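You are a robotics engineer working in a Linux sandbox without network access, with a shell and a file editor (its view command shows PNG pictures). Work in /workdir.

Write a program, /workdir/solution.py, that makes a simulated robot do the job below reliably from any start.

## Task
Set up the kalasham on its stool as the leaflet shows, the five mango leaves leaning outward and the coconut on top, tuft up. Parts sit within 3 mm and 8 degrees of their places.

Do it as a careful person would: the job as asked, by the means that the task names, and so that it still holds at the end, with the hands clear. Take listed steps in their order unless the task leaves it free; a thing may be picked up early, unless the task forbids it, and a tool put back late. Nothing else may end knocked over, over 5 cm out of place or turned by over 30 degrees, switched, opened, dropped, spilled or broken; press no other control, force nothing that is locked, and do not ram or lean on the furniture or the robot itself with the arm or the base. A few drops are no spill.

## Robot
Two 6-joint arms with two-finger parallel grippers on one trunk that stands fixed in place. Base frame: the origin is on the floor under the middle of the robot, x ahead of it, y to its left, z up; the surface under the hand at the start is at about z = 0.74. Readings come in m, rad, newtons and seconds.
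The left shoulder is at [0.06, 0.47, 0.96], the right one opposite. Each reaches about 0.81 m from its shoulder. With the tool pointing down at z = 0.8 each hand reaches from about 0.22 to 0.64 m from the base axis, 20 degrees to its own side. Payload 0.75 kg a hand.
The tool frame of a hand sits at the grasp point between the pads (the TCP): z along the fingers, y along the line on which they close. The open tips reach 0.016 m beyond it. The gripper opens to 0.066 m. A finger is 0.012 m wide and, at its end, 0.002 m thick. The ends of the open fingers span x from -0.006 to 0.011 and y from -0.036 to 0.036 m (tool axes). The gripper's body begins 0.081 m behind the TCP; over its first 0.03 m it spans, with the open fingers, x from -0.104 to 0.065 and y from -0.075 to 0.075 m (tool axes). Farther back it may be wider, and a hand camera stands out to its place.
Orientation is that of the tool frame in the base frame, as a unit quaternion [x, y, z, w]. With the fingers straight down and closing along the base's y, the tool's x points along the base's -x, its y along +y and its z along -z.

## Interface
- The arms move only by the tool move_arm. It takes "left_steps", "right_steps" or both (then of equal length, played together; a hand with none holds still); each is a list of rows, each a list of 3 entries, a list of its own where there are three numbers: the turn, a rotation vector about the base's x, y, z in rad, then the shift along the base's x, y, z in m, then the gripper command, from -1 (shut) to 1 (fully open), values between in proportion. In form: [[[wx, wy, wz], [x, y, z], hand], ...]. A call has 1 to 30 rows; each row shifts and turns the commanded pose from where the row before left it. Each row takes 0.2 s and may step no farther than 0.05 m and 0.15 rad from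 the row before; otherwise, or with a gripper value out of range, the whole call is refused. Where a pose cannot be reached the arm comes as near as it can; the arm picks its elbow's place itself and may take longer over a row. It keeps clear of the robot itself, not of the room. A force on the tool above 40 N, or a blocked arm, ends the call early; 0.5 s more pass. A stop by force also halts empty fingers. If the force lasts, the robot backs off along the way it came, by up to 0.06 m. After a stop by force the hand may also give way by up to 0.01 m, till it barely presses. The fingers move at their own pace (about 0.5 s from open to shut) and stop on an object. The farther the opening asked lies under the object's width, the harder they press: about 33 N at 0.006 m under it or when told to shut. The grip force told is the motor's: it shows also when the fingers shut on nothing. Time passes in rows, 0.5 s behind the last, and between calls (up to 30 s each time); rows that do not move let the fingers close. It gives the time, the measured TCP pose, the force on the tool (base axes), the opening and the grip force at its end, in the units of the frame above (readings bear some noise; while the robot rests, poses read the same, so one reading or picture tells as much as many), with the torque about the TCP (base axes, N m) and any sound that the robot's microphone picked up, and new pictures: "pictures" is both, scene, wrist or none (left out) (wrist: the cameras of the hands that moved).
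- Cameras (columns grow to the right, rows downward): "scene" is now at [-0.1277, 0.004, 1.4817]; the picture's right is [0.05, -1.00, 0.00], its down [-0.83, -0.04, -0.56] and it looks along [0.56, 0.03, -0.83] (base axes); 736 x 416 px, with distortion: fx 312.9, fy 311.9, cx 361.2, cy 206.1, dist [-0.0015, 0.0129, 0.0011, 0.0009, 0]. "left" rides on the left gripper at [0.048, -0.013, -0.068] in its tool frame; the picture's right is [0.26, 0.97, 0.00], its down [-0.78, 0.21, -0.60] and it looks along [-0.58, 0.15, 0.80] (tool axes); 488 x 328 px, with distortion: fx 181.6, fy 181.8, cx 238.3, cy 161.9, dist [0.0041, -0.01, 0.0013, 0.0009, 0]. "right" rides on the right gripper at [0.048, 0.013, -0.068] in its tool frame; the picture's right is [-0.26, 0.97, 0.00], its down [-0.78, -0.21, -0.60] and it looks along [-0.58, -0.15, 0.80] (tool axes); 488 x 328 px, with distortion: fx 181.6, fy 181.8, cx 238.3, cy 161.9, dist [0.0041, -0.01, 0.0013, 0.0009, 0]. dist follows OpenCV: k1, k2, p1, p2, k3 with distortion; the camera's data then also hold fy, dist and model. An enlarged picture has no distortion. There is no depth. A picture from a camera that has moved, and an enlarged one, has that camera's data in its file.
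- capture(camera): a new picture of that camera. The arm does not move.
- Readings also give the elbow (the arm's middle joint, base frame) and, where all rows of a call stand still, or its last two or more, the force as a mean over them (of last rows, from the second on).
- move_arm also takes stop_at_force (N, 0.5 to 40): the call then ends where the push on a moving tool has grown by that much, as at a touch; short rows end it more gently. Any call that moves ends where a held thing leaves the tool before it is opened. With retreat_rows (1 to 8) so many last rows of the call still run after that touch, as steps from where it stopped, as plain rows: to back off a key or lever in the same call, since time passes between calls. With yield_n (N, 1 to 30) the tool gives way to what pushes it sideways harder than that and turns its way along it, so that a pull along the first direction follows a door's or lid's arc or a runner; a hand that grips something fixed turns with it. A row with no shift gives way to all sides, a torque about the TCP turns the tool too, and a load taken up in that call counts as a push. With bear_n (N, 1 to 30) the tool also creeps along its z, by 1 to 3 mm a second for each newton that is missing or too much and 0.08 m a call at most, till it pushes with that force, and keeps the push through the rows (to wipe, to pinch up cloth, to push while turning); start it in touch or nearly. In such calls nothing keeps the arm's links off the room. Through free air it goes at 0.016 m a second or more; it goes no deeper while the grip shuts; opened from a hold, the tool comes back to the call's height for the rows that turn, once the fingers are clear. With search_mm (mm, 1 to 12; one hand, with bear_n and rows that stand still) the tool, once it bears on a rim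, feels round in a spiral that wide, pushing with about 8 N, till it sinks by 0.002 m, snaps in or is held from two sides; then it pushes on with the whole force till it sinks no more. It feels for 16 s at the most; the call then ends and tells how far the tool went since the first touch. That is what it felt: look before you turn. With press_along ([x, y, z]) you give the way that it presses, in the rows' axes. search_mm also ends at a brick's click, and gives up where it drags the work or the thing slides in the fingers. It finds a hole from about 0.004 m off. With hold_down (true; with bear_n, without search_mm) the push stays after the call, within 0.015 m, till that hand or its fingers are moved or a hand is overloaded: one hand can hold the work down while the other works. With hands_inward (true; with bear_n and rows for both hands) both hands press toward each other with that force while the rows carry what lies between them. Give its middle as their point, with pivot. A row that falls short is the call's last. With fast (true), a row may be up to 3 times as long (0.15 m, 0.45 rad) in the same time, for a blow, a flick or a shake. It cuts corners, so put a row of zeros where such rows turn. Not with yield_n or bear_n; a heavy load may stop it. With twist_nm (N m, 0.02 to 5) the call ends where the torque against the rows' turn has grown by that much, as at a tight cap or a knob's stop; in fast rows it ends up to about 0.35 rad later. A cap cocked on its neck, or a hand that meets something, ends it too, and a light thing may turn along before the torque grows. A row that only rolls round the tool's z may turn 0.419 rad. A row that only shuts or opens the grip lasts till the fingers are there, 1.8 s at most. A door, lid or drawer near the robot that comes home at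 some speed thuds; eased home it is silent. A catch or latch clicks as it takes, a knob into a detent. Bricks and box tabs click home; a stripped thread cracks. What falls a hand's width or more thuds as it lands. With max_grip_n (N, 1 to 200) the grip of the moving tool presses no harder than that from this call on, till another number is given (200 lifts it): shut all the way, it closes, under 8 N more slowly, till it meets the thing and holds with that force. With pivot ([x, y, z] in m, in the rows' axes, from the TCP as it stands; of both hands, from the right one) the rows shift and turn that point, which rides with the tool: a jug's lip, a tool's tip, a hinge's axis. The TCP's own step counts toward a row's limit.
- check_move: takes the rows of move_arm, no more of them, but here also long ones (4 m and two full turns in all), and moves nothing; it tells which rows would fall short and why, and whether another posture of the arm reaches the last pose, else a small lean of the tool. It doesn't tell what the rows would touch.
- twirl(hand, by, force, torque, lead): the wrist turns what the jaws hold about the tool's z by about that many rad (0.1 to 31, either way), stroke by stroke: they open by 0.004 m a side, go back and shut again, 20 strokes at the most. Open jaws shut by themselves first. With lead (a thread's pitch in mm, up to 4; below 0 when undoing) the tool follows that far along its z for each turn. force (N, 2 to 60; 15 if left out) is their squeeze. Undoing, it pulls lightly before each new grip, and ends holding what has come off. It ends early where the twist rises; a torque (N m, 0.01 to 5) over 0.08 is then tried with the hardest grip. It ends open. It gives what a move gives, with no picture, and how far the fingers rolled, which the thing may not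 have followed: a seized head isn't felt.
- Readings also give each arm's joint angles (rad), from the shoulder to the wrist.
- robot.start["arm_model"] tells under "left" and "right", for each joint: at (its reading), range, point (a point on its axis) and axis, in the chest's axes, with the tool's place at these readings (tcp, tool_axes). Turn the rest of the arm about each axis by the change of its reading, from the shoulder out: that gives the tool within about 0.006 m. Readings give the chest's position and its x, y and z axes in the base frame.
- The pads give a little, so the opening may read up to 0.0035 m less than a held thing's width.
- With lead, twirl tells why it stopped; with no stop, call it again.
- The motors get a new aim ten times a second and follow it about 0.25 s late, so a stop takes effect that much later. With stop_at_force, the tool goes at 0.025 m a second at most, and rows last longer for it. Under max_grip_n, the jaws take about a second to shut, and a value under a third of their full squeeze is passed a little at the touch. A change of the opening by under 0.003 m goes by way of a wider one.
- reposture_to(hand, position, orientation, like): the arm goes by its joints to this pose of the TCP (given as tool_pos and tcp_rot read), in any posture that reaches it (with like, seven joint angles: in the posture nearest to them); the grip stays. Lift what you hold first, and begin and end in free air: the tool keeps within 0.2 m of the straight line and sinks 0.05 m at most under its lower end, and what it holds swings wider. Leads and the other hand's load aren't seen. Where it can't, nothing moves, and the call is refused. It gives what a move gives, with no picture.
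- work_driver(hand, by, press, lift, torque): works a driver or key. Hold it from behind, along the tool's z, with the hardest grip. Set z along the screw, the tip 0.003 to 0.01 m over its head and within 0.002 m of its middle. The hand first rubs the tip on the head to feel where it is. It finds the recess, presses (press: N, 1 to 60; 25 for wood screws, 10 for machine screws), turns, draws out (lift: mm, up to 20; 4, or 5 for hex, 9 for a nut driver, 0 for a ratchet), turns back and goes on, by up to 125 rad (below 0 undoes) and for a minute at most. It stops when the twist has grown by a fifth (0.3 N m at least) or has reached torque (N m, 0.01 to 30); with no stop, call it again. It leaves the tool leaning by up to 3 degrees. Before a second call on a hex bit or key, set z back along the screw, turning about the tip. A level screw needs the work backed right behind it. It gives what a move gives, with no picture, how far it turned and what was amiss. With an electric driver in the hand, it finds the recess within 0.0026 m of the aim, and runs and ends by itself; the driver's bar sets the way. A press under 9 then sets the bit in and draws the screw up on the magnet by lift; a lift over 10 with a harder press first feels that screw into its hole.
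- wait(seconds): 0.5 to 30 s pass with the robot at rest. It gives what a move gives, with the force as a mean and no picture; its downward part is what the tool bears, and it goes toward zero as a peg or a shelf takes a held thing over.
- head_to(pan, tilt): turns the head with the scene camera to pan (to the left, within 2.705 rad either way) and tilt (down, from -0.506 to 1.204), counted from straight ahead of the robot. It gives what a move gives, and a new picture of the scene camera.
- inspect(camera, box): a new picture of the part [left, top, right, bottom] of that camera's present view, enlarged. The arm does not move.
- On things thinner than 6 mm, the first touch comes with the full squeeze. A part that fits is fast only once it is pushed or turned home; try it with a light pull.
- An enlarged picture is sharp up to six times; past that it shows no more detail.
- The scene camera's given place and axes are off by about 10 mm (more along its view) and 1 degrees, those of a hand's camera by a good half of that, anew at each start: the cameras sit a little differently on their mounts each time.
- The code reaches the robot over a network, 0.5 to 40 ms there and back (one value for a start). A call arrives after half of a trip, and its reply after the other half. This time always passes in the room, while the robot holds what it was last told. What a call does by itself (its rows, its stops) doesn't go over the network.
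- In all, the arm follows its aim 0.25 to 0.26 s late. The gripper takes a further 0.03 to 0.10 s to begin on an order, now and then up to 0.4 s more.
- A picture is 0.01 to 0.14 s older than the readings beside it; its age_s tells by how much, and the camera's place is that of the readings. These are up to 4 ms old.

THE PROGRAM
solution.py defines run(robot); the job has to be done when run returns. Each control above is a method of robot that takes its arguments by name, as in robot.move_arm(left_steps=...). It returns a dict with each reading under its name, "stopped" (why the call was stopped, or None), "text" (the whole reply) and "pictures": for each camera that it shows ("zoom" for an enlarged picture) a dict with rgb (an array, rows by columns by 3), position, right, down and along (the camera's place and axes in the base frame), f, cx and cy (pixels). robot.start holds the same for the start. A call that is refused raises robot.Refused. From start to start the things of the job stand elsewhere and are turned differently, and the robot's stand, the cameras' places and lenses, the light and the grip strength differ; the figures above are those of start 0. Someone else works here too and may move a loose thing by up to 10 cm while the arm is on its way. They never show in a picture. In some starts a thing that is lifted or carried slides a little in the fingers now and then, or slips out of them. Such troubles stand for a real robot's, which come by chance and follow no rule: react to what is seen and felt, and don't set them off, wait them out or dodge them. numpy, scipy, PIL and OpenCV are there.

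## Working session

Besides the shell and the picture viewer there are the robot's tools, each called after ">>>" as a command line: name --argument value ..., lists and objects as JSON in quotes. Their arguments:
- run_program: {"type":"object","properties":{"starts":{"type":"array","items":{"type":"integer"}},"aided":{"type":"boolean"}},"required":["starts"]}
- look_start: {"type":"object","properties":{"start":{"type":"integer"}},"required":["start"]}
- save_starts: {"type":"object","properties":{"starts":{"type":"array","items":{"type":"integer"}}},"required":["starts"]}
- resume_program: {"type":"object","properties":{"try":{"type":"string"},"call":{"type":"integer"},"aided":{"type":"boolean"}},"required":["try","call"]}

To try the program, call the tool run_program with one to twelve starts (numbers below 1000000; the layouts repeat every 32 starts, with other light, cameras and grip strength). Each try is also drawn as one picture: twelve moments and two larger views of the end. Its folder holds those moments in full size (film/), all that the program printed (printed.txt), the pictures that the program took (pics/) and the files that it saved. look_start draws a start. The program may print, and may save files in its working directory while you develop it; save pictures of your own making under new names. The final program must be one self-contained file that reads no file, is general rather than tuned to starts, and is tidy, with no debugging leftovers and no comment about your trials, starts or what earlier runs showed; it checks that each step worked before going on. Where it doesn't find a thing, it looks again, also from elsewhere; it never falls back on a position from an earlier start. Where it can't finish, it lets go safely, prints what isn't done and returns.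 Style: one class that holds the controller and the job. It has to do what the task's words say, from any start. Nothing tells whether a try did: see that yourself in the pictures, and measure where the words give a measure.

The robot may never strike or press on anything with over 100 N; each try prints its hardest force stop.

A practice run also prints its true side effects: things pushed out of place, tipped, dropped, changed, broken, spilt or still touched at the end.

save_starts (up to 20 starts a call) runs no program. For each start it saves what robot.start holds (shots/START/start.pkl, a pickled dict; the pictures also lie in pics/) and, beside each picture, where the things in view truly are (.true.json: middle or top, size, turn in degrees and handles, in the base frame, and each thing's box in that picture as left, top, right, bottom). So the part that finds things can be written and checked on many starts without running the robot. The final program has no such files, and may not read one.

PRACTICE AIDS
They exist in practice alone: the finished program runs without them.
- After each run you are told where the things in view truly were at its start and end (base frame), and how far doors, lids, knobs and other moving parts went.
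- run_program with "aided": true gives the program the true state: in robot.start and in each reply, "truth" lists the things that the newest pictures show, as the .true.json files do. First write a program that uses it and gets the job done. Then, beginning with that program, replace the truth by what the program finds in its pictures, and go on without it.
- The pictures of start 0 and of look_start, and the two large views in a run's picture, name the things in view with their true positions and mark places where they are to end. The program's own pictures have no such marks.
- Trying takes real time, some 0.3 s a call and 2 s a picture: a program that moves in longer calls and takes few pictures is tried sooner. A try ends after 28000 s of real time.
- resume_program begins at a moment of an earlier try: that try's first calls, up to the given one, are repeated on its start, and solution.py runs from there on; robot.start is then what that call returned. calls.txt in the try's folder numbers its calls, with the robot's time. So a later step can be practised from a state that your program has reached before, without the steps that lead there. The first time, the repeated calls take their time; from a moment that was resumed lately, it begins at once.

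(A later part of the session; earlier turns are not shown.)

```bash
cd /workdir; cat src/p_look.py src/m_core.py
```

```text
    # ------------------------------------------------------------ finding and measuring

    def ground(self):
        return [(self.shape(name), self.at[name]) for name in ('table', 'board', 'rack', 'stand', 'stool')]

    def veiled(self, views, *but):
        """The views with all that could hide something in them but the named things."""
        things = self.solids(*FURNITURE, *but) + self.loads(*but)
        return [dict(view, blind=view['blind'] + things) for view in views]

    def looks(self, posts, points):
        """Views from posts: cameras, each with a posture that its hand is to take first, or with None."""
        views = [self.look(camera, points) for camera, q in posts if q is None]
        for hand, q in sorted([post for post in posts if post[1] is not None],
                              key=lambda post: travel(post[1], self.wanted[post[0]])):
            if travel(q, self.wanted[hand]) > 1e-3:
                self.go(hand, q, still=3)
            views.append(self.look(hand, points))
        return views

    def views(self, cameras, points, *but):
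        return self.veiled([self.look(camera, points) for camera in cameras], *but)

    def extent(self, name, margin=10 * MM):
        P = carry(self.where(name), self.shape(name)['sparse'])
        return np.vstack([P + margin * way for way in np.vstack([np.eye(3), -np.eye(3)])])

    def measure(self, spreads, views, tries=4, others=()):
        """Fits things (name: doubt) to views and notes those that are there. Gives the worth of each fit.

        A fit that suits one view alone counts for less, and is sought again along that view's line of sight.
        Last, other frames are tried for the first thing."""
        parts, best = [(self.shape(name), self.where(name), spread) for name, spread in spreads.items()], None
        shape, T, spread = parts[0]
        for attempt in range(tries + len(others)):
            parts[0] = (shape, T, spread * (1 + attempt / 3))
            if attempt >= tries:
                parts[0] = (shape, others[attempt - tries], doubt(2.5 * MM, 5 * DEG))
            elif attempt % 2:
                surest = views[np.argmax([match * min(count, 25) for match, count in best[0]['per_view']])]
                sight = np.r_[unit(carry(T, shape['middle']) - surest['T'][:3, 3]), 0, 0, 0]
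                parts[0] = (shape, best[0]['T'], 0.7 * spread + np.outer(sight, sight) * 4 * MM)
            results, moved = fit(parts, views, seed=attempt)
            results = [rated(kind_of(name), self.shape(name), result, moved) for name, result in zip(spreads, results)]
            matches = sorted(match for match, count in results[0]['per_view'] if count > 20)
            results[0]['worth'] *= np.interp(([1] + matches)[-2:][0], [0.25, 0.5], [0.7, 1])
            if best is None or results[0]['worth'] > best[0]['worth']:
                best = results
            if best[0]['worth'] > 0.6:
                break
        for name, result in zip(spreads, best):
            if result['worth'] > SURE:
                self.note(name, result['T'])
        return [result['worth'] for result in best]

    def see(self, views, kind, near=None, least=0.4):
        """Notes the loose parts of a kind that views show, in place of those they should have shown. Gives their names."""
        loose = [name for name in PARTS if kind_of(name) == kind and name not in self.done and not self.holder(name)]
        former = [self.at.pop(name) for name in loose
                  if name in self.at and (near is None or kind != 'leaf' or length(self.middle(name) - near) < 0.09)]
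        missing = [name for name in loose if name not in self.at]
        known = self.solids(*FURNITURE) + self.loads()
        found = find(views, kind, self.shapes[kind], len(missing), known, self.ground(), self.at['board'], near, former,
                     least, [spot for sought, spot in self.blanks if sought == kind])
        for name, result in zip(missing, found):
            self.note(name, result['T'])
        return missing[:len(found)]

    def survey(self, view, kinds=('coconut', 'pot', 'collar', 'marigold', 'ring', 'leaf')):
        """Notes the loose parts in an overview, the plain ones first, so that no look-alike takes their place."""
        view = dict(view, T=self.head, white=self.white['scene'])
        for kind in [kind for kind in kinds if kind == 'leaf' or not self.see([view], kind, least=0.62)]:
            self.see([view], kind)

    def furnish(self, view):
        """Notes the board, and what stands by it, from the head's overview."""
        view = dict(view, T=self.head)
        view['white'] = table_white(view)
        board = None if view['white'] is None else guess_board(view)
        if board is None:
            raise Setback('the board is not in sight')
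        (result,), _ = fit([(self.shapes['board'], board, doubt([4 * MM, 4 * MM, 0], [0, 0, DEG]))], [view])
        board = result['T']
        self.at.update(board=board, table=board, wall=board, rack=board, stand=board @ frame(p=(0.08, 0.31, 0.009)),
                       leaflet=guess_leaflet(view, board))
        for camera in ('scene',) + HANDS:
            white = table_white(view if camera == 'scene' else lens_view(self.lens[camera], camera_frame(self.lens[camera])), board)
            self.white[camera] = self.white.get('scene', view['white']) if white is None else white

    def prepare(self):
        """Finds the board and the stool, calibrates on it and finds the parts."""
        for hand in HANDS:
            self.rest(hand)
            self.grip(hand, 0)
            self.idle_force[hand] = self.reply[hand + '_finger_force']
            self.grip(hand, WIDEST)
        view = self.overview()
        self.furnish(view)
        stool = guess_stool(view)
        if stool is None:
            raise Setback('the stool is not in sight')
        self.at['stool'] = stool
        if not self.calibrate():
            raise Setback('the cameras could not be calibrated on the stool')
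        self.furnish(view)
        self.at['stool'] = self.squared(self.at['stool'], view)
        self.survey(view)
        self.ready = True

    def squared(self, stool, view):
        """The stool's frame turned by whole dots, so that it suits the stool's sides."""
        best = best_turn(self.shapes['stool'], stool, np.arange(4) * 22.5, [dict(view, T=self.head)])['T']
        turn = bearing((inverse(stool) @ best)[:3, 0])
        return stool @ frame(spin(2, turn - wrap(turn, 22.5 * DEG)))

    def follow_stool(self):
        """Measures the stool again, looks for it if it has been moved, and takes what stands on it along."""
        old, level = self.at['stool'], doubt([2.5 * MM, 2.5 * MM, 0], [0, 0, 1.5 * DEG])
        if self.measure({'stool': level}, self.views(['scene'], self.extent('stool', 15 * MM), 'stool'))[0] < SURE:
            view = self.overview()
            stool = guess_stool(view)
            if stool is None:
                raise Setback('the stool is not in sight')
            stool = self.squared(stool, view)
            turn = wrap(bearing(stool[:3, 0]) - bearing(old[:3, 0]), 90 * DEG)
            self.at['stool'] = frame(spin(2, turn) @ old[:3, :3], np.r_[stool[:2, 3], old[2, 3]])
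            for name in self.done:
                self.at[name] = self.at['stool'] @ inverse(old) @ self.at[name]
            self.measure({'stool': level}, self.views(['scene'], self.extent('stool', 15 * MM), 'stool'))

    def look_down(self, spot, face=None):
        """Views of a place on the table: from the nearer hand if one can see it, and from the head.

        The hand looks from above, and a little along the normal of a face; with none, from the head's side."""
        face = unit(np.cross(UP, self.head[:3, 3] - spot)) if face is None else face
        points = spot + box_skin(0, np.array([0.12, 0.12, 0.02]), 1)
        for hand in HANDS:
            self.rest(hand)
        views = [self.look('scene', points)]
        for hand in sorted(HANDS, key=lambda hand: -SIDE[hand] * spot[1]):
            if self.held[hand]:
                continue
            self.opening[hand] = WIDEST
            q = self.viewpoints(hand, spot, 0.18, 0.24, 35 * DEG)[:200]
            q = q[self.clearance(hand, q, self.obstacles(hand)) > 10 * MM]
            eyes = (linkage(self.arm[hand], q)[0] @ self.arm[hand]['mount'])[:, :3, 3]
            others = [thing for thing in self.solids(*FURNITURE) if length(carry(thing[1], thing[0]['middle']) - spot) > 0.04]
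            free = room(np.linspace(spot + 20 * MM * UP, eyes, 14), others).min(0)
            sight = unit(eyes - spot)
            worth = (np.minimum(free, 0.02) * 30 + 2 * sight[:, 2] + 1.5 * np.minimum(np.abs(sight @ face), 0.55)
                     - 0.5 * travel(q, self.wanted[hand]) + self.random.uniform(0, 0.1, len(q)))
            if len(q):
                self.go(hand, q[worth.argmax()], still=3)
                return [self.look(hand, points)] + views
        return views

    def locate(self, name):
        """Looks at a loose part from close by. Gives the names of the parts of its kind that lie there."""
        spot, R = self.middle(name), self.at[name][:3, :3]
        face = R @ np.cross(EY, self.shapes['leaf']['along'][64]) if name in LEAVES else UP
        names = self.see(self.look_down(spot, face), kind_of(name), spot)
        if not names:
            self.blanks.append((kind_of(name), spot))
        return names

    def search(self, name):
        """Looks for a part that isn't where it was: with the head, then along the table with the hands."""
        for hand in HANDS:
            self.rest(hand)
        self.survey(self.overview(), [kind_of(name)])
        for y, x in zip(*combinations((-0.3, -0.45, -0.15, 0.0, 0.15, 0.3, 0.45), (0.09, -0.09))):
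            if any(kind_of(other) == kind_of(name) and other in self.at and other not in self.done for other in PARTS):
                return
            spot = carry(self.at['board'], (x, y, 0))
            self.see(self.look_down(spot), kind_of(name), spot)
        self.blanks.clear()
        raise Setback(f'the {kind_of(name)} is not to be found')

    def insight(self, camera, T, parts, focus, things):
        """What a camera at a frame would tell of where each of the parts (shape, frame) is about a point."""
        view, gains = dict(lens_view(self.lens[camera], T), blind=[]), []
        for shape, at in parts:
            others = before(view, shape, at, things + [part for part in parts if part[1] is not at])
            P, _, normal, _ = outline(view, shape, at, others)
            J = normal_motion(view, P, normal, focus)[:, :3] * np.exp(-length(P - focus) / 0.05)[:, None] * MM
            gains.append(J.T @ J * ((4.8 if camera == 'scene' else 2.7) * facing(view, shape, at)) ** 2)
        return np.array(gains)

    def best_view(self, hand, q, parts, focus, things, near, known=0):
        """Of some postures, one near a given one in which a hand's camera and the head's add most to what is known
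        of parts (shape, frame) about a point. Gives it, and what each of the two cameras tells there."""
        options = []
        for posture in q:
            limbs = self.limbs(hand, posture, self.opening[hand])
            mine = self.insight(hand, limbs[0][1] @ self.arm[hand]['mount'], parts, focus, things + limbs[:1])
            head = self.insight('scene', self.head, parts, focus, things + limbs)
            cost = blur(known + mine + head) + 0.3 * blur(mine) + 0.15 * travel(posture, near)
            options.append((cost, posture, mine, head))
        return min(options, key=lambda option: option[0])[1:]

    def lookouts(self, hand, parts, focus, things, known=0, enough=0.62):
        """Posts that tell where parts (shape, frame) are about a point: the head, and one or two of a free hand.

        One will do if it leaves little enough doubt and isn't alone in showing the first part."""
        self.opening[hand] = WIDEST
        q = self.viewpoints(hand, focus, 0.16, 0.26, 8 * DEG, 3000)[:300]
        q = q[self.clearance(hand, q, things + parts) > 12 * MM]
        eyes = (linkage(self.arm[hand], q)[0] @ self.arm[hand]['mount'])[:, :3, 3]
        in_sight = 20 * room(np.linspace(focus + 0.25 * (eyes - focus), eyes, 12), things).min(0)
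        posts, other, near = [('scene', None)], self.head[:3, 3], self.wanted[hand]
        for _ in range(min(len(q), 2)):
            promise = (np.sin(angle(eyes - focus, other - focus)) + in_sight - 0.3 * travel(q, near)
                       + self.random.uniform(0, 0.3, len(q)))
            near, mine, head = self.best_view(hand, q[np.argsort(-promise)[:12]], parts, focus, things, near, known)
            known, other = known + mine, eyes[travel(q, near).argmin()]
            posts.append((hand, near))
            if blur(known + head) < enough and blur((known - mine + head)[:1]) < 3.4:
                break
        return posts
# ---------------------------------------------------------------- the controller and the job

class Setback(Exception):
    """A step didn't work out; the job looks again and goes on from what it sees."""


class Kalasham:
    """Builds the kalasham: it looks, plans, moves, and checks each step in its pictures."""

    patience = 30

    def __init__(self, robot):
        self.robot, self.reply = robot, robot.start
        self.random = np.random.default_rng(1)
        self.lens = {name: robot.start['pictures'][name] for name in ('scene',) + HANDS}
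        self.mount = {hand: inverse(self.read_frame(hand)) @ camera_frame(self.lens[hand]) for hand in HANDS}
        self.nominal = {hand: make_arm(hand, self.mount[hand]) for hand in HANDS}
        self.arm = dict(self.nominal)
        self.head = camera_frame(self.lens['scene'])
        self.opening = {hand: WIDEST for hand in HANDS}
        self.held, self.idle_force = dict.fromkeys(HANDS), dict.fromkeys(HANDS, 0)
        self.wanted, self.drag, self.aim = {}, {}, {}
        for hand in HANDS:
            self.start_over(hand)
        self.shapes = make_shapes()
        self.grasps = {kind: make_grasps(kind, self.shapes[kind]) for kind in SEATS}
        self.at = dict(trunk=np.eye(4))
        self.white, self.astray = {}, dict(stool=np.zeros(3))
        self.done, self.placings = [], dict.fromkeys(PARTS, 0)
        self.tried, self.misses, self.blanks = [], [], []
        self.relays, self.crowds = {}, {}
        self.ready = False

    # ------------------------------------------------------------ readings and motion

    def read_frame(self, hand):
        return frame(Rotation.from_quat(self.reply[hand + '_tcp_rot']).as_matrix(), self.reply[hand + '_tool_pos'])

    def posture(self, hand, read=None):
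        """The motor angles, from the tool's frame as it is read, which is finer than the joint readings."""
        joints = np.delete(self.reply[hand + '_joint angles'], 2) * np.where([1, 0, 0, 1, 0, 1], -SIDE[hand], 1)
        if abs(joints[4]) < 0.1:
            return joints
        read = self.read_frame(hand) if read is None else read
        return joints + wrap(postures(self.nominal[hand], read, np.sign(joints[4])) - joints)

    def tool(self, hand):
        """Where the tool really is."""
        return linkage(self.arm[hand], self.posture(hand))[0]

    def width(self, hand):
        return self.reply[hand + '_grip_width']

    def empty(self, hand):
        """Whether the fingers are shut on nothing: on the thinnest blade they press harder than on each other."""
        return self.width(hand) < EMPTY and self.reply[hand + '_finger_force'] < 1.13 * self.idle_force[hand]

    def reach(self, hand, T):
        """The posture for a tool frame."""
        q = postures(self.arm[hand], T)
        if np.min(slack(q)) < -0.05:
            raise Setback(f'the {hand} hand cannot reach there')
        return q

    def asked(self, hand, q):
        """The frame to ask for, so that the soft joints come to a posture."""
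        arm = self.nominal[hand]
        return linkage(arm, q + FRICTION * self.drag[hand] + SAG * levers(arm, q, -0.1 * UP))[0]

    def start_over(self, hand):
        """Takes the arm's present posture for the one that it was sent to."""
        self.wanted[hand], self.drag[hand] = self.posture(hand), np.zeros(6)
        self.learn(hand, 0)

    def learn(self, hand, share):
        """Allows for a share of the last miss in the moves that follow."""
        self.aim[hand] = self.asked(hand, self.wanted[hand] + share * (self.posture(hand) - self.wanted[hand]))

    def play(self, hand, way, still=0, **options):
        """Sends postures as rows, one each, and then rows that stand still."""
        grip = float(np.clip(2 * self.opening[hand] / WIDEST - 1, -1, 1))
        rows = []
        for q in way:
            self.drag[hand] = np.clip(self.drag[hand] + (q - self.wanted[hand]) / 0.004, -1, 1)
            last, T = self.aim[hand], self.asked(hand, q)
            self.wanted[hand], self.aim[hand] = q, T
            turn, shift = rotvec(T[:3, :3] @ last[:3, :3].T), (T - last)[:3, 3]
            count = int(max(length(turn) / 0.148, length(shift) / 0.049)) + 1
            rows += [[(turn / count).tolist(), (shift / count).tolist(), grip]] * count
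        rows += [[[0, 0, 0], [0, 0, 0], grip]] * still
        for first in range(0, len(rows), 30):
            try:
                self.reply = self.robot.move_arm(**{hand + '_steps': rows[first:first + 30]}, **options)
            except self.robot.Refused as refusal:
                self.start_over(hand)
                raise Setback(f'a move of the {hand} arm was refused') from refusal
            if self.reply['stopped'] or 'out of reach' in self.reply['text']:
                self.start_over(hand)
                if 'left the tool' in self.reply['text']:
                    self.held[hand] = None
                raise Setback(f'the {hand} arm stopped: {self.reply["stopped"] or "out of reach"}')

    def paced(self, hand, corners, pace=1.0):
        """Postures a row apart along a way from the last one through the corners, eased at both ends."""
        corners = np.vstack([self.wanted[hand], corners])
        fine = np.vstack([np.linspace(a, b, 24, endpoint=False) for a, b in zip(corners, corners[1:])] + [corners[-1]])
        T = linkage(self.nominal[hand], fine)[0]
        turn = length(rotvec(T[1:, :3, :3] @ np.swapaxes(T[:-1, :3, :3], 1, 2)))
        cost = np.max([length(np.diff(T[:, :3, 3], axis=0)) / 0.04, turn / 0.13,
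                       np.abs(np.diff(fine, axis=0)).max(1) / 0.16], 0) / pace
        done = np.r_[0, np.cumsum(cost + 1e-9)]
        count = int(np.ceil(done[-1] + 0.7))
        shares = np.minimum(0.5 + 0.5 * np.minimum(np.arange(count), np.arange(count)[::-1]), 1)
        shares = shares if shares.sum() >= done[-1] else np.r_[shares[:1], 1, shares[1:]]
        at = np.cumsum(shares) / shares.sum() * done[-1]
        return np.column_stack([np.interp(at, done, column) for column in fine.T])

    def move(self, hand, corners, pace=1.0, still=0):
        self.play(hand, self.paced(hand, corners, pace), still)

    def glide(self, hand, *frames, pace=0.15, still=1):
        """Moves the tool slowly and straight through frames near by."""
        self.move(hand, self.reach(hand, np.array(frames)), pace, still)

    def miss(self, hand, goal, point):
        """How far a point that rides with the tool is from where a tool frame would have it."""
        return carry(self.tool(hand), point) - carry(goal, point)

    def settle(self, hand, goal, onward, point=FINGERTIP, limit=0.8 * MM):
        """Brings the tool exactly to a frame, each joint running up the way that it will go on."""
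        q, line = self.reach(hand, goal), unit((onward - goal)[:3, 3])
        run_up = np.where(self.reach(hand, onward) > q, -RUN_UP, RUN_UP)
        sideways = self.across(hand, q, q + run_up, point, line)
        run_up = run_up * np.clip(6 * MM / sideways, 0.6, 1)
        for attempt in range(6):
            way = list(self.paced(hand, q + run_up, 0.4))
            self.play(hand, way + [q + run_up * share for share in (1, 0.65, 0.3, 0)], still=2)
            off = self.miss(hand, goal, point)
            if length(off - 0.6 * line * (off @ line)) < limit * (1 + attempt / 8):
                break
            self.learn(hand, 1 if attempt == 0 else 0.6)

    def across(self, hand, a, b, point, line):
        return length(np.cross(np.diff(carry(linkage(self.arm[hand], [a, b])[0], point), axis=0)[0], line))

    def grip(self, hand, opening, **options):
        self.opening[hand] = min(opening, WIDEST)
        self.play(hand, [], still=5, **options)

    # ------------------------------------------------------------ looking

    def eye(self, camera):
        """A view without a picture: what the camera would show now."""
        blind = [part for hand in HANDS for part in self.limbs(hand)[:1 if hand == camera else None]]
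        view = dict(lens_view(self.lens[camera], self.head), camera=camera, blind=blind,
                    doubt=VIEW_DOUBT[camera != 'scene'])
        if camera != 'scene':
            view.update(q=self.posture(camera), T=self.tool(camera) @ self.arm[camera]['mount'])
        return view

    def look(self, camera, points=None, box=None):
        """An enlarged picture that holds the points, as a view from where the camera really is."""
        eye = self.eye(camera)
        size = np.array(eye['rgb'].shape[1::-1])
        if points is not None:
            uv = np.clip(project(eye, points), 0, size)
            half = np.clip(((uv.max(0) - uv.min(0)) / 2 / size).max(), 1 / 12, 0.5) * size
            middle = np.clip((uv.max(0) + uv.min(0)) / 2, half, size - half)
            box = np.r_[middle - half, middle + half]
        box = [int(round(x)) for x in ((0, 0, *size) if box is None else box)]
        picture = self.robot.inspect(camera=camera, box=box)['pictures']['zoom']
        return dict(eye, **lens_view(picture, eye['T']), white=self.white.get(camera))

    def overview(self):
        """The whole work area through the head's camera, put together from enlarged pictures."""
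        size = np.array(self.lens['scene']['rgb'].shape[1::-1])
        uv = np.clip(project(self.eye('scene'), WORK_AREA), 0, size)
        tile = size // 4
        counts = np.ceil((uv.max(0) - uv.min(0)) / (tile - 4)).astype(int)
        low = np.minimum(uv.min(0), size - tile)
        high = np.maximum(uv.max(0) - tile, low)
        corners = np.column_stack(combinations(*[np.linspace(*span) for span in zip(low, high, counts)])).astype(int)
        return dict(mosaic([self.look('scene', box=np.r_[corner, corner + tile]) for corner in corners]), doubt=doubt(0, 0))
```

```bash
cd /workdir; cat dev/p1.py; echo ------; cat dev/p5.py; echo ------; cat dev/p6.py; echo -----; cat dev/t8.py; echo ----; cat dev/t1.py; echo ----; cat dev/rec.py
```

```text
"offline planning statistics on the 32 layouts (true poses; leaves: rolled by guess)"
from tools import *
import json
from fake import Fake
NAME=dict(ring='pot ring',pot='kalasham pot',marigold='marigold',collar='collar',coconut='coconut')
def world(n):
    k=Kalasham(Fake('runs/011_start34')); t=json.load(open(glob.glob(f'shots/{n}/pics/*scene.true.json')[0]))['things']
    b=tr(t,'board')[0]; B=frame(spin(2,b['yaw']*DEG+np.pi/2),np.r_[b['centre'][:2],FELT]); st=tr(t,'stool')[0]
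    k.at.update(board=B,table=B,wall=B,rack=B,stand=B@frame(p=(0.08,0.31,0.009)),leaflet=B@frame(spin(1,27*DEG),(0.22,0,-0.009)),stool=frame(spin(2,st['yaw']*DEG),np.r_[st['centre'][:2],STOOL_TOP]))
    rng=np.random.default_rng(n); ground=[(k.shapes[x],B) for x in('table','board','rack')]
    for name,s in NAME.items():
        x=tr(t,s)
        if not x: x=[dict(centre=[.6,.3,.8],yaw=0,tilt=0)]
        x=x[0]; R=spin(2,x['yaw']*DEG)@spin(1,x['tilt']*DEG); k.at[name]=frame(R,x['centre']-R@k.shapes[name]['middle'])
    for name,x in zip(LEAVES,tr(t,'mango')):
        roll=np.arccos(np.clip(np.cos(x['tilt']*DEG)/np.cos(54.6*DEG),-1,1))*rng.choice([-1,1])
        R=spin(2,x['yaw']*DEG)@(spin(0,roll)@spin(1,54.6*DEG) if x['tilt']>20 else np.eye(3)); T=frame(R,x['centre']-R@k.shapes['leaf']['middle'])
        k.at[name]=lowered(k.shapes['leaf'],T,-UP,ground) if x['tilt']>20 else T
    real=pickle.load(open('/workdir/dev/worlds.pkl','rb'))[n]; guess=[k.at[x] for x in LEAVES if x in k.at]; mid=k.shapes['leaf']['middle']; k.at=dict(real)
    for x in LEAVES:
        if x not in k.at: k.at[x]=max(guess,key=lambda T:min(length(carry(T,mid)-k.middle(o)) for o in LEAVES if o in k.at))
    for h in HANDS: k.wanted[h]=rest_posture(h)
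    return k
def one(n):
    k=world(n); txt='%2d '%n; t0=time.process_time()
    for name in PARTS:
        k.relays.clear()
        if name in LEAVES: name=k.easiest([x for x in LEAVES if x not in k.done])
        c,h,g=k.best_grasp(name,k.at[name]); txt+='%s '%(name[:3] if name not in LEAVES else 'L'+name[-1])
        if h is None: txt+='NOPICK '; seat=k.next_seats(name)[0]
        else:
            txt+='%s%.1f'%(h[0],c)+('w' if name in LEAVES and g['width']>.02 else 's' if name in LEAVES and g['width']>.0025 else 'f' if name=='pot' and g['width']<.02 else '')+('/%.0f'%(angle(g['at'][:3,1],k.grasps['leaf']['at'][g['base']][:3,1])/DEG) if name in LEAVES else ''); del k.at[name]
            for it in range(3):
                p=k.placing(h,name,g['holds'][None],np.array([g['width']]))[0]
                if p.min()<np.inf: break
                k.held[h]=(name,inverse(g['holds'])); k.reply=dict(k.reply,**{h+'_grip_width':g['width']})
                if name in LEAVES:
                    m=k.meeting(h); k.held[h]=None
                    if m is None: txt+='>NOMEET'; break
                    h=OTHER[h]; g=m[1]; txt+='>'+h[0]
                else:
                    T=k.spare_place(h); k.held[h]=None
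                    if T is None: txt+='>NOSPOT'; break
                    c,h,g=k.best_grasp(name,T); txt+='>%s%.1f'%(h[0],c)
            txt+='(%.1f) '%p.min(); seat=k.next_seats(name)[p.argmin()]
        k.at[name]=seat; k.done.append(name)
    print(txt+'%.0fs'%(time.process_time()-t0),flush=True)
if __name__=='__main__':
    cv2.setNumThreads(1)
    from multiprocessing import Pool
    Pool(2).map(one,[int(a) for a in sys.argv[1:]] or range(32),1)
------
"what the finished stack adds to the cost of taking each leaf"
from p1 import *
def one(n):
    k=world(n); out=[]
    for name in LEAVES:
        d=(k.middle(name)-k.at['stool'][:3,3])[:2]
        if length(d)>.26: continue
        k.relays.clear(); now=k.best_grasp(name,k.at[name],loyalty=0)[0]; at=dict(k.at); res=[]
        for p in ('ring','pot','marigold','collar'): k.at[p]=k.seats(p)[0]
        for far in (0,1):
            if far:
                others=[x for x in LEAVES if x!=name]
                for x,T in zip(others,k.next_seats(name)): k.at[x]=T
            res.append(k.best_grasp(name,k.at[name],loyalty=0)[0])
        k.at=at; out.append('%d %s d(%.0f,%.0f) now %.1f stack %.1f +far %.1f'%(n,name,*d*1000,now,*res))
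    return out
if __name__=='__main__':
    cv2.setNumThreads(1)
    from multiprocessing import Pool
    for o in Pool(2).map(one,range(32),1):
        for l in o: print(l)
------
"drags for leaves that are hard to take beside the finished stack"
from p1 import *
def one(a):
    n,name=a; k=world(n)
    for p in ('ring','pot','marigold','collar'): k.at[p]=k.seats(p)[0]; k.done.append(p)
    for x,T in zip([x for x in LEAVES if x!=name],k.next_seats(name)): k.at[x]=T; k.done.append(x)
    t=time.process_time(); c0=k.best_grasp(name,k.at[name],loyalty=0)[0]; c,h,s=k.best_drag(name)
    print(n,name,'%.1f -> %.1f'%(c0,c),h,None if s is None else ((s[-1]-s[0])[:2,3].round(3),'lean %.0f'%(angle(s[0][:3,2],-UP)/DEG)),len(list(k.drags(name))),'%.0fs'%(time.process_time()-t),flush=True)
if __name__=='__main__':
    cv2.setNumThreads(1)
    from multiprocessing import Pool
    Pool(2).map(one,[(23,'leaf5'),(27,'leaf4'),(6,'leaf3'),(19,'leaf2'),(10,'leaf2'),(18,'leaf5'),(31,'leaf5'),(1,'leaf3'),(21,'leaf2'),(21,'leaf4')],1)
-----
def run(robot):
    k=Dev(Recorder(robot)); t0=time.process_time(); k.prepare()
    def guarded(f,*a):
        try: return f(*a)
        except Setback as e:
            k.report(f'Setback: {e}.')
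            with suppress(Setback): k.recover()
    def drag(spot):
        names=k.see(k.look_down(spot),'leaf',spot); name=min(names,key=lambda n:length(k.middle(n)-spot)); a=k.at[name]; c,h,s=k.best_drag(name)
        if h is None: return k.say('no drag')
        k.drag_leaf(name,h,s); want=k.middle(name); names=k.locate(name); name=min(names,key=lambda n:length(k.middle(n)-want))
        k.say('DRAGGED to',k.middle(name).round(3),'off',((k.middle(name)-want)*1000).round(),'turned %.0f'%(gap(a,k.at[name])[1]/DEG))
    spots=[k.middle(n) for n in sorted([n for n in LEAVES if n in k.at],key=lambda n:-k.at[n][0,3])]
    for spot in spots[:3]: guarded(drag,spot)
    for _ in range(10):
        todo=[n for n in PARTS if n not in k.done]
        if todo[0]=='marigold': break
        guarded(k.advance,todo[0])
    for it in range(2):
        guarded(k.fetch,'marigold') if it==0 else guarded(k.take,'marigold')
        hand=k.holder('marigold')
        if hand is None: break
        G=k.held[hand][1]; seats=k.next_seats('marigold'); c,=k.placing(hand,'marigold',inverse(G)[None],np.array([.016])); seat=seats[c.argmin()]
        k.bring(hand,seat); posts=k.posts_for(hand,seat); k.line_up(hand,seat,0*UP,posts); k.line_up(hand,k.seat_for('marigold'),0*UP,posts); G=k.held[hand][1]; seat=k.seat_for('marigold')
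        way=-unit((carry(k.tool(hand),FINGERTIP)-seat[:3,3])*[1,1,0]); T=shifted(turned(seat,np.cross(UP,way)*20*DEG,seat[:3,3]+.044*way),way*.0025+.002*UP)
        k.glide(hand,raised(T,.015)@inverse(G),T@inverse(G),still=2); k.let_go(hand,.024); k.count_done('marigold'); k.say('HUNG?')
        if k.seated('marigold',posts): k.rest(OTHER[hand]); k.done.remove('marigold'); break
        guarded(k.recover)
        for _ in range(5):
            if 'marigold' in k.done: break
            guarded(k.advance,'marigold')
        break
    k.say('cpu',time.process_time()-t0,k.done)
----
def run(robot):
    k=Dev(Recorder(robot)); t0=time.process_time(); k.patience=12
    k.work(); k.finish(); k.say('cpu',time.process_time()-t0); print(len(k.done),'done')
----


# ======== development harness
import pickle, time, sys, os, traceback, copy
np.set_printoptions(precision=3, suppress=True, linewidth=170)
TRUE=dict(ring='pot ring',pot='kalasham pot',marigold='marigold',collar='collar',coconut='coconut',leaf='mango',stool='stool')
STATE=('arm','head','mount','nominal','at','held','opening','wanted','drag','aim','white','done','reply','lens','random')
class Recorder:
    def __init__(s,robot):
        s.robot=robot; s.start=robot.start; s.Refused=robot.Refused; s.n=0; s.file=open('log.pkl','wb'); s.truth={}; s.keep(robot.start); s.put('start',{},robot.start)
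    def keep(s,r):
        if r.get('truth'): s.truth=r['truth']
    def put(s,name,kw,r):
        r=dict(r); r['pictures']={c:{k:v for k,v in p.items() if k!='rgb'} for c,p in r.get('pictures',{}).items()}
        pickle.dump((name,kw,r),s.file); s.file.flush()
    def __getattr__(s,name):
        def call(**kw):
            r=getattr(s.robot,name)(**kw); s.n+=1; s.put(name,kw,r); s.keep(r)
            odd=[l for l in r.get('text','').split('\n') if 'reach' in l or 'sound' in l or 'hear' in l or 'microphone' in l]
            if r.get('stopped') or odd:
                with open('log.txt','a') as f: print('!! call',s.n,r.get('stopped'),odd,file=f)
            return r
        return call
def true(robot,name): return [t for t in robot.start['truth'] if name in t['name']]
def slim(view): return {k:v for k,v in view.items() if k not in('tones','blind','hsv')}
def drawn(view,items,size=330):
    im=np.ascontiguousarray(view['rgb'][...,::-1]); al=[outline(view,sh,T,[it for j,it in enumerate(items) if j!=k]) for k,(sh,T) in enumerate(items)]
    a=np.vstack([project(view,carry(T,sh['sparse'])) for sh,T in items]); a=np.clip(a,0,im.shape[1::-1]); c=(a.min(0)+a.max(0))/2; h=max((a.max(0)-a.min(0)).max()/2*1.25,20); k=size/2/h
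    im=cv2.warpAffine(im,np.column_stack([k*np.eye(2),size/2-k*c]),(size,size),flags=cv2.INTER_CUBIC)
    for P,uv,n,kind in al:
        for p in uv: cv2.circle(im,tuple(int(x*16) for x in (p-c)*k+size/2),12,(255,255,0),-1,cv2.LINE_AA,4)
    return im
_mf,_ml=make_fingers,make_limb
def make_fingers(o): return dict(_mf(o),tag=('make_fingers',o))
def make_limb(a,b): return dict(_ml(a,b),tag=('make_limb',a,b))
RATED=[]; _rated=rated
def rated(kind,shape,result,views):
    r=_rated(kind,shape,result,views); RATED.append((r,views)); return r
class Dev(Kalasham):
    def say(s,*a):
        with open('log.txt','a') as f: print('%4d %4.0fs'%(s.robot.n,s.reply['clock']),*a,file=f)
    def look(s,*a,**k):
        v=super().look(*a,**k); v['call']=s.robot.n; return v
    def packed(s,v):
        names={id(x):n for n,x in s.shapes.items()}
        d={k:v[k] for k in('T','f','c','camera','q','white','doubt','call') if k in v}
        d['blind']=[(names.get(id(x)) or x.get('tag',('make_housing',)),T) for x,T in v['blind']]
        if v['rgb'].shape[1]>800: d['rgb']=v['rgb']
        return d
    def state(s):
        d={k:getattr(s,k) for k in vars(s) if k not in('robot','shapes','grasps','crowds')}; d['reply']={k:v for k,v in s.reply.items() if k!='pictures'}
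        d['lens']={c:dict(p,rgb=np.zeros(p['rgb'].shape[:2]+(0,),np.uint8)) for c,p in s.lens.items()}; return d
    def snap(s,tag,*args):
        os.makedirs('snap',exist_ok=True); pickle.dump((s.state(),args,s.robot.truth),open('snap/%04d_%s.pkl'%(s.robot.n,tag),'wb'))
    def versus(s,name):
        t=[x for x in s.robot.truth if TRUE.get(kind_of(name),'?') in x['name']]
        if not t or not(name in s.at or s.holder(name)): return ''
        c=s.middle(name)+getattr(s,'gauge',0); x=min(t,key=lambda x:length(c-x['centre'])); T=s.where(name)
        return 'err%s tilt %.0f/%d'%(((c-x['centre'])*1000).round().astype(int),angle(T[:3,2],UP)/DEG,x['tilt'])
    def picture(s,tag,names,views):
        items=[(s.shape(n),s.where(n)) for n in names if n in s.at or s.holder(n)]
        if items: os.makedirs('fits',exist_ok=True); cv2.imwrite('fits/%04d_%s.jpg'%(s.robot.n,tag),np.hstack([drawn(v,items) for v in views]),[1,88])
    def best_rated(s,step=1):
        r=RATED[:]; RATED.clear(); i=max(range(0,len(r),step),key=lambda i:r[i][0]['worth']); return r[i:i+step],len(r)//step
    def measure(s,spreads,views,*a,**k):
        RATED.clear(); old={n:s.where(n) for n in spreads}; s.snap('measure',spreads,[s.packed(v) for v in views]); w=super().measure(spreads,views,*a,**k); R,tries=s.best_rated(len(spreads))
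        for n,(r,v) in zip(spreads,R): s.say('  fit',n,'%.2f'%r['worth'],' '.join('%.2f/%d'%x for x in r['per_view']),'moved %.1fmm %.1f°'%(length(carry(old[n],s.shape(n)['middle'])-carry(r['T'],s.shape(n)['middle']))*1000,angle(old[n][:3,2],r['T'][:3,2])/DEG),s.versus(n))
        s.picture(list(spreads)[0],spreads,R[0][1]); return w
    def measure_load(s,hand,*a):
        RATED.clear(); name,G=s.held[hand]; s.snap('load',hand); ok=super().measure_load(hand,*a); ((r,v),),tries=s.best_rated(); D=inverse(s.tool(hand))@r['T']
        s.say('  load',name,'%.2f'%r['worth'],' '.join('%.2f/%d'%x for x in r['per_view']),'tries',tries,'shift',((carry(D@inverse(G),FINGERTIP)-FINGERTIP)*1000).round(1),'turn',(rotvec((D@inverse(G))[:3,:3])/DEG).round(),'w %.1f'%(s.width(hand)*1000),s.versus(name))
        s.picture('load',[name],v); return ok
    def see(s,views,kind,near=None,least=0.4):
        RATED.clear(); s.snap('see',[s.packed(v) for v in views],kind,near); f=super().see(views,kind,near,least)
        w=lambda n:max([r['worth'] for r,_ in RATED if length(carry(r['T'],s.shape(n)['middle'])-s.middle(n))<1e-5],default=0)
        s.say('  see',kind,views[0]['camera'],[n+' %.2f '%w(n)+s.versus(n) for n in f]); s.picture('see'+kind,f,views); return f
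    def misfit(s,name):
        m=super().misfit(name); T,S=s.where(name),s.seat_for(name); s.say('  misfit',name,((T-S)[:3,3]*1000).round(1),'%.1f°'%(m[2]/DEG)); return m
    def settle(s,hand,goal,onward,point=FINGERTIP,*a,**k):
        n=s.robot.n; super().settle(hand,goal,onward,point,*a,**k); s.say('  settle x%d'%(s.robot.n-n),(s.miss(hand,goal,point)*1000).round(1))
    def grip(s,hand,opening,**k):
        goal=linkage(s.arm[hand],s.wanted[hand])[0]; a=s.miss(hand,goal,FINGERTIP); super().grip(hand,opening,**k)
        s.say('  grip',hand,'miss',(a*1000).round(1),'->',(s.miss(hand,goal,FINGERTIP)*1000).round(1),'w %.1f'%(s.width(hand)*1000),'F',s.reply[hand+'_finger_force'],'lean %.0f'%(angle(goal[:3,2],-UP)/DEG))
    def approach(s,hand,name,g): s.say('approach',hand,name,'w%.0f'%(g['width']*1000),'tip',(carry(g['at'],FINGERTIP)*1000).round(),'cost %.1f'%g['cost']); super().approach(hand,name,g)
    def place(s,hand,*a): s.say('place',hand,s.held[hand][0]); return super().place(hand,*a)
    def route(s,hand,goal,sway):
        r=super().route(hand,goal,sway)
        if r is None: s.say('  no route',hand,'%.0f'%(sway/DEG))
        return r
    def lookouts(s,*a,**k):
        p=super().lookouts(*a,**k); s.say('  posts',len(p)-1); return p
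    def centre_marigold(s): s.say('CENTRE marigold'); return super().centre_marigold()
    def drag_leaf(s,name,hand,st): s.say('DRAG',hand,name,s.middle(name).round(3),(st[-1]-st[0])[:2,3].round(3),'lean %.0f'%(angle(st[0][:3,2],-UP)/DEG)); return super().drag_leaf(name,hand,st)
    def put_down(s,hand): s.say('put down',hand); return super().put_down(hand)
    def pass_over(s,hand): s.say('pass',hand); return super().pass_over(hand)
    def seated(s,name,*a):
        ok=super().seated(name,*a); s.say('SEATED' if ok else 'NOT SEATED',name,(s.astray[name][:2]*1000).round(1) if name in s.astray else ''); return ok
    def calibrate(s):
        ok=super().calibrate(); t=[x for x in s.robot.start.get('truth',[]) if 'stool' in x['name']]
        if t: s.gauge=np.r_[(t[0]['centre']-s.at['stool'][:3,3])[:2],0]
        s.say('calibrated',ok,getattr(s,'gauge',None)); return ok
    def report(s,t):
        s.say('SETBACK' if 'Setback' in t else 'END',t)
        if sys.exc_info()[0] not in(None,Setback): s.say('!! CRASH',traceback.format_exc())
    def play(s,hand,way,still=0,**o):
        super().play(hand,way,still,**o)
        if sys._getframe(1).f_code.co_name=='draw_out': s.say('  draw',(s.tool(hand)[:3,3]*1000).round(1),s.reply[hand+'_contact_force'],s.reply[hand+'_finger_force'],'w %.1f'%(s.width(hand)*1000))
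    def review(s): s.snap('review'); s.say('review'); super().review(); s.say('reviewed',s.done)
    def advance(s,name): s.snap('advance',name); return super().advance(name)
```

```bash
cd /workdir; cat src/n_route.py; cat dev/snap.py; cat dev/f4.py; cat dev/ed.py
```

```text
    # ------------------------------------------------------------ keeping clear

    def shape(self, name):
        return self.shapes[kind_of(name)]

    def holder(self, name):
        return next((hand for hand in HANDS if self.held[hand] and self.held[hand][0] == name), None)

    def where(self, name):
        """A thing's frame, also while it is held."""
        hand = self.holder(name)
        return self.at[name] if hand is None else self.tool(hand) @ self.held[hand][1]

    def note(self, name, T):
        if kind_of(name) in ('ring', 'marigold') and T[2, 2] < 0:
            T = T @ frame(spin(0, np.pi))
        hand = self.holder(name)
        if hand is None:
            self.at[name] = T
        else:
            self.held[hand] = (name, inverse(self.tool(hand)) @ T)

    def middle(self, name):
        return carry(self.where(name), self.shape(name)['middle'])

    def solids(self, *but):
        """The things that stand or lie somewhere, with their frames."""
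        return [(self.shape(name), T) for name, T in self.at.items() if name not in but]

    def limbs(self, hand, q=None, opening=None):
        """An arm's parts with their frames, the fingers first."""
        T, elbow = linkage(self.arm[hand], self.posture(hand) if q is None else q)
        wrist = carry(T, -WRIST_TO_TCP * UP)
        return [(make_fingers(self.width(hand) if opening is None else opening), T), (make_housing(), T),
                (make_limb(elbow, wrist), np.eye(4)), (make_limb(self.arm[hand]['shoulder'], elbow), np.eye(4))]

    def loads(self, *but):
        """What the hands hold, with its frames."""
        return [(self.shape(held[0]), self.where(held[0])) for held in self.held.values() if held and held[0] not in but]

    def obstacles(self, hand):
        return self.solids() + self.limbs(OTHER[hand]) + self.loads(*(self.held[hand] or ())[:1])

    def clearance(self, hand, q, things, opening=None, carried=None):
        """For each posture, the room that the arm has beyond what it should have."""
        T, elbow = linkage(self.arm[hand], q)
        if opening is None:
            opening = max(self.width(hand), self.opening[hand])
        forearm = np.linspace(elbow, carry(T, -WRIST_TO_TCP * UP), 7, axis=-2)
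        free = np.minimum(gripper_room(T, opening, things), room(forearm, things, 0.08).min(-1) - 0.05)
        if carried is not None:
            free = np.minimum(free, room(carry(T @ carried[1], self.shape(carried[0])['sparse']), things).min(-1) - 4 * MM)
        return free

    def sway(self, hand, a, b, q):
        """How far postures tip the tool beyond what the change from posture a to b calls for."""
        a, b, q = (linkage(self.arm[hand], posture)[0][..., 2, :3] for posture in (a, b, q))
        return (angle(q, a) + angle(q, b) - angle(a, b)) / 2

    def route(self, hand, goal, sway):
        """Corners of a clear way to a posture on which the tool sways no more than so far, or None."""
        arm, start, things = self.arm[hand], self.posture(hand), self.obstacles(hand)
        least = min(self.clearance(hand, np.array([start, goal]), things, carried=self.held[hand]).min() - 2 * MM, 0)

        def clear(a, b):
            """Only near its ends may the way be as tight as they are."""
            q = np.linspace(a, b, int(travel(a, b) / 0.012) + 2)
            needed = np.minimum(least + 0.15 * np.minimum(travel(q, start), travel(q, goal)), 10 * MM)
            return self.sway(hand, start, goal, q).max() < sway and all(
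                (self.clearance(hand, q[part], things, carried=self.held[hand]) >= needed[part]).all()
                for part in (slice(1, None, 5), slice(None)))

        if clear(start, goal):
            return [goal]
        reached = ([[start]], [[goal]])
        for attempt in range(160):
            mine, theirs = reached[attempt % 2], reached[1 - attempt % 2]
            way = mine[self.random.integers(len(mine))] if attempt > 40 else mine[0]
            step = self.random.normal([0, -0.3, 0, 0, 0, 0], [0.12, 0.15, 0.25, 0.2, 0.25, 0.2])
            step += self.random.uniform(0, 0.3) * (rest_posture(hand) - way[-1])
            via = np.clip(way[-1] + step * self.random.uniform(0.4, 1 + attempt / 60), LOWEST, HIGHEST)
            if sway < np.pi:
                last, T = linkage(arm, [way[-1], via])[0]
                via = postures(arm, frame(spin(2, self.random.normal(0, 0.5)) @ last[:3, :3], T[:3, 3]))
            if slack(via) < 0 or not clear(way[-1], via):
                continue
            mine.append(way + [via])
            for rest in sorted(theirs, key=lambda other: travel(other[-1], via))[:3]:
                if clear(via, rest[-1]):
                    corners = way + [via] + rest[::-1]
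                    return (corners[::-1] if attempt % 2 else corners)[1:]
        return None

    def go(self, hand, goal, still=0):
        """Takes an arm to a posture, round whatever is in the way; a heavy load stays as upright as it can."""
        if travel(goal, self.wanted[hand]) < 1e-3 and not still:
            return
        heavy = self.held[hand] and self.held[hand][0] in HEAVY
        for sway in (14 * DEG, 28 * DEG, 4) if heavy else (4,):
            corners = self.route(hand, goal, sway)
            if corners is not None:
                self.move(hand, corners, 0.7 if self.held[hand] else 1.0, still)
                return self.learn(hand, 0.5) if still else None
        raise Setback(f'no clear way for the {hand} arm')

    def rest(self, hand):
        """Takes an arm out of the way, without tipping what it holds."""
        if not self.held[hand]:
            return self.go(hand, rest_posture(hand))
        tool, spots = self.tool(hand), self.random.uniform((0.28, 0.2, 0.92), (0.5, 0.45, 1.05), (400, 3))
        R = spin(2, self.random.normal(0, 1, len(spots))) @ tool[:3, :3]
        q = postures(self.arm[hand], frame(R, spots * [1, SIDE[hand], 1]))
        q = q[slack(q) > 0.1]
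        q = q[np.argsort(travel(q, self.wanted[hand]))[:40]]
        q = q[self.clearance(hand, q, self.obstacles(hand), carried=self.held[hand]) > 13 * MM]
        self.go(hand, q[0] if len(q) else rest_posture(hand), still=3)

    def viewpoints(self, hand, target, near, far, lowest, count=1500):
        """Postures within reach from which a hand's camera sees a point ahead of its fingers."""
        rise, distance = self.random.uniform(lowest, 85 * DEG, count), self.random.uniform(near, far, (count, 1))
        out = heading(self.random.uniform(0, 2 * np.pi, count)) * np.cos(rise)[:, None] + np.sin(rise)[:, None] * UP
        R = axes(-out, self.random.standard_normal((count, 3))) @ spin(0, -self.random.uniform(12, 24, count) * DEG)
        q = postures(self.arm[hand], frame(R, target + out * distance) @ inverse(self.arm[hand]['mount']))
        return q[slack(q) > 0.08]

"restores the program's state at a snapshot of a run"
import tools
from tools import *
exec(compile(open('/workdir/dev/rec.py').read(),'rec.py','exec'),tools.__dict__)
from tools import Dev, drawn, TRUE
from functools import cache
SHAPES=make_shapes(); GRASPS={k:make_grasps(k,SHAPES[k]) for k in SEATS}
log_of=cache(load_log)
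class Again:
    "gives the logged replies again"
    def __init__(s,folder,n,truth): s.L=log_of(folder); s.n=n; s.truth=truth; s.start=s.L[0][2]
    def __getattr__(s,name):
        def call(**kw):
            s.n+=1; assert s.L[s.n][0]==name,(s.n,name); r=with_rgb(s.L[s.n][2]); s.truth=r.get('truth') or s.truth; return r
        return call
class Off(Dev):
    def say(s,*a): s.lines.append(' '.join(map(str,a))); s.loud and print(s.lines[-1])
    def snap(s,*a): pass
    def picture(s,tag,names,views):
        items=[(s.shape(n),s.where(n)) for n in names if n in s.at or s.holder(n)]
        if items and s.draw: s.shots.append(np.hstack([drawn(v,items) for v in views]))
    def unpacked(s,d):
        v=dict(d,blind=[(s.shapes[x] if isinstance(x,str) else getattr(tools,x[0])(*x[1:]),T) for x,T in d['blind']])
        if 'rgb' not in v: v['rgb']=cv2.imread(s.robot.L[d['call']][2]['pictures']['zoom']['file'])[...,::-1].copy()
        return v
def restore(file,loud=True,draw=True):
    folder=os.path.dirname(os.path.dirname(file)); state,args,*truth=pickle.load(open(file,'rb')); k=Off.__new__(Off); k.tried=[]; k.blanks=[]; k.misses=[]; k.idle_force=dict(left=0,right=0); k.astray={}; k.relays={}; k.crowds={}; k.placings=dict.fromkeys(PARTS,0); k.__dict__.update(state)
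    k.shapes,k.grasps,k.loud,k.draw,k.lines,k.shots=SHAPES,GRASPS,loud,draw,[],[]; k.robot=Again(folder,int(os.path.basename(file)[:4]),truth[0] if truth else [])
    return k,args
def snaps(run,pat='*'): return sorted(glob.glob(f'/workdir/runs/{run}/snap/{pat}.pkl'))
def sheet(ims,cols=2,path='/tmp/v.png',scale=1):
    h=max(i.shape[0] for i in ims); w=max(i.shape[1] for i in ims); ims=[np.pad(i,((0,h-i.shape[0]),(0,w-i.shape[1]),(0,0))) for i in ims]; ims+=[0*ims[0]]*(-len(ims)%cols)
    cv2.imwrite(path,cv2.resize(np.vstack([np.hstack(ims[i:i+cols]) for i in range(0,len(ims),cols)]),None,fx=scale,fy=scale,interpolation=cv2.INTER_AREA))
"finds leaves again in logged two-view looks"
from snap import *
CASES='020_start67:52 020_start75:53 020_start75:57 020_start77:68 020_start83:50 020_start83:54 022_start108:413 022_start108:424 022_start108:439 022_start108:462 028_start139:281 028_start139:293 028_start139:330 028_start140:483 028_start140:487 028_start140:491 028_start140:495 028_start140:503 028_start148:360 028_start148:395 028_start148:486 028_start153:355 028_start153:423'.split()
def one(c):
    run,n=c.split(':'); k,(views,kind,near)=restore(f'/workdir/runs/{run}/snap/{int(n):04d}_see.pkl',False); t0=time.process_time()
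    views=[k.unpacked(v) for v in views]; f=k.see(views,kind,near)
    if not f: k.shots.append(np.hstack([cv2.resize(v['rgb'][...,::-1],(330,330)) for v in views]))
    print(c,k.lines[-1][16:],'%.0fs'%(time.process_time()-t0),flush=True); im=k.shots[-1]; cv2.putText(im,c,(4,14),0,.5,(0,255,255)); return im
if __name__=='__main__':
    from multiprocessing import Pool
    cv2.setNumThreads(1); sheet(Pool(2).map(one,sys.argv[1:] or CASES,1),4,scale=.7)
def sub(path,a,b):
    path='/workdir/src/'+path if '/' not in path else path
    s=open(path).read(); assert a in s,(path,a[:60]); open(path,'w').write(s.replace(a,b,1))
def between(path,a,b,new):
    path='/workdir/src/'+path if '/' not in path else path
    s=open(path).read(); i=s.index(a); j=s.index(b,i) if b else len(s); open(path,'w').write(s[:i]+new+s[j:])
```

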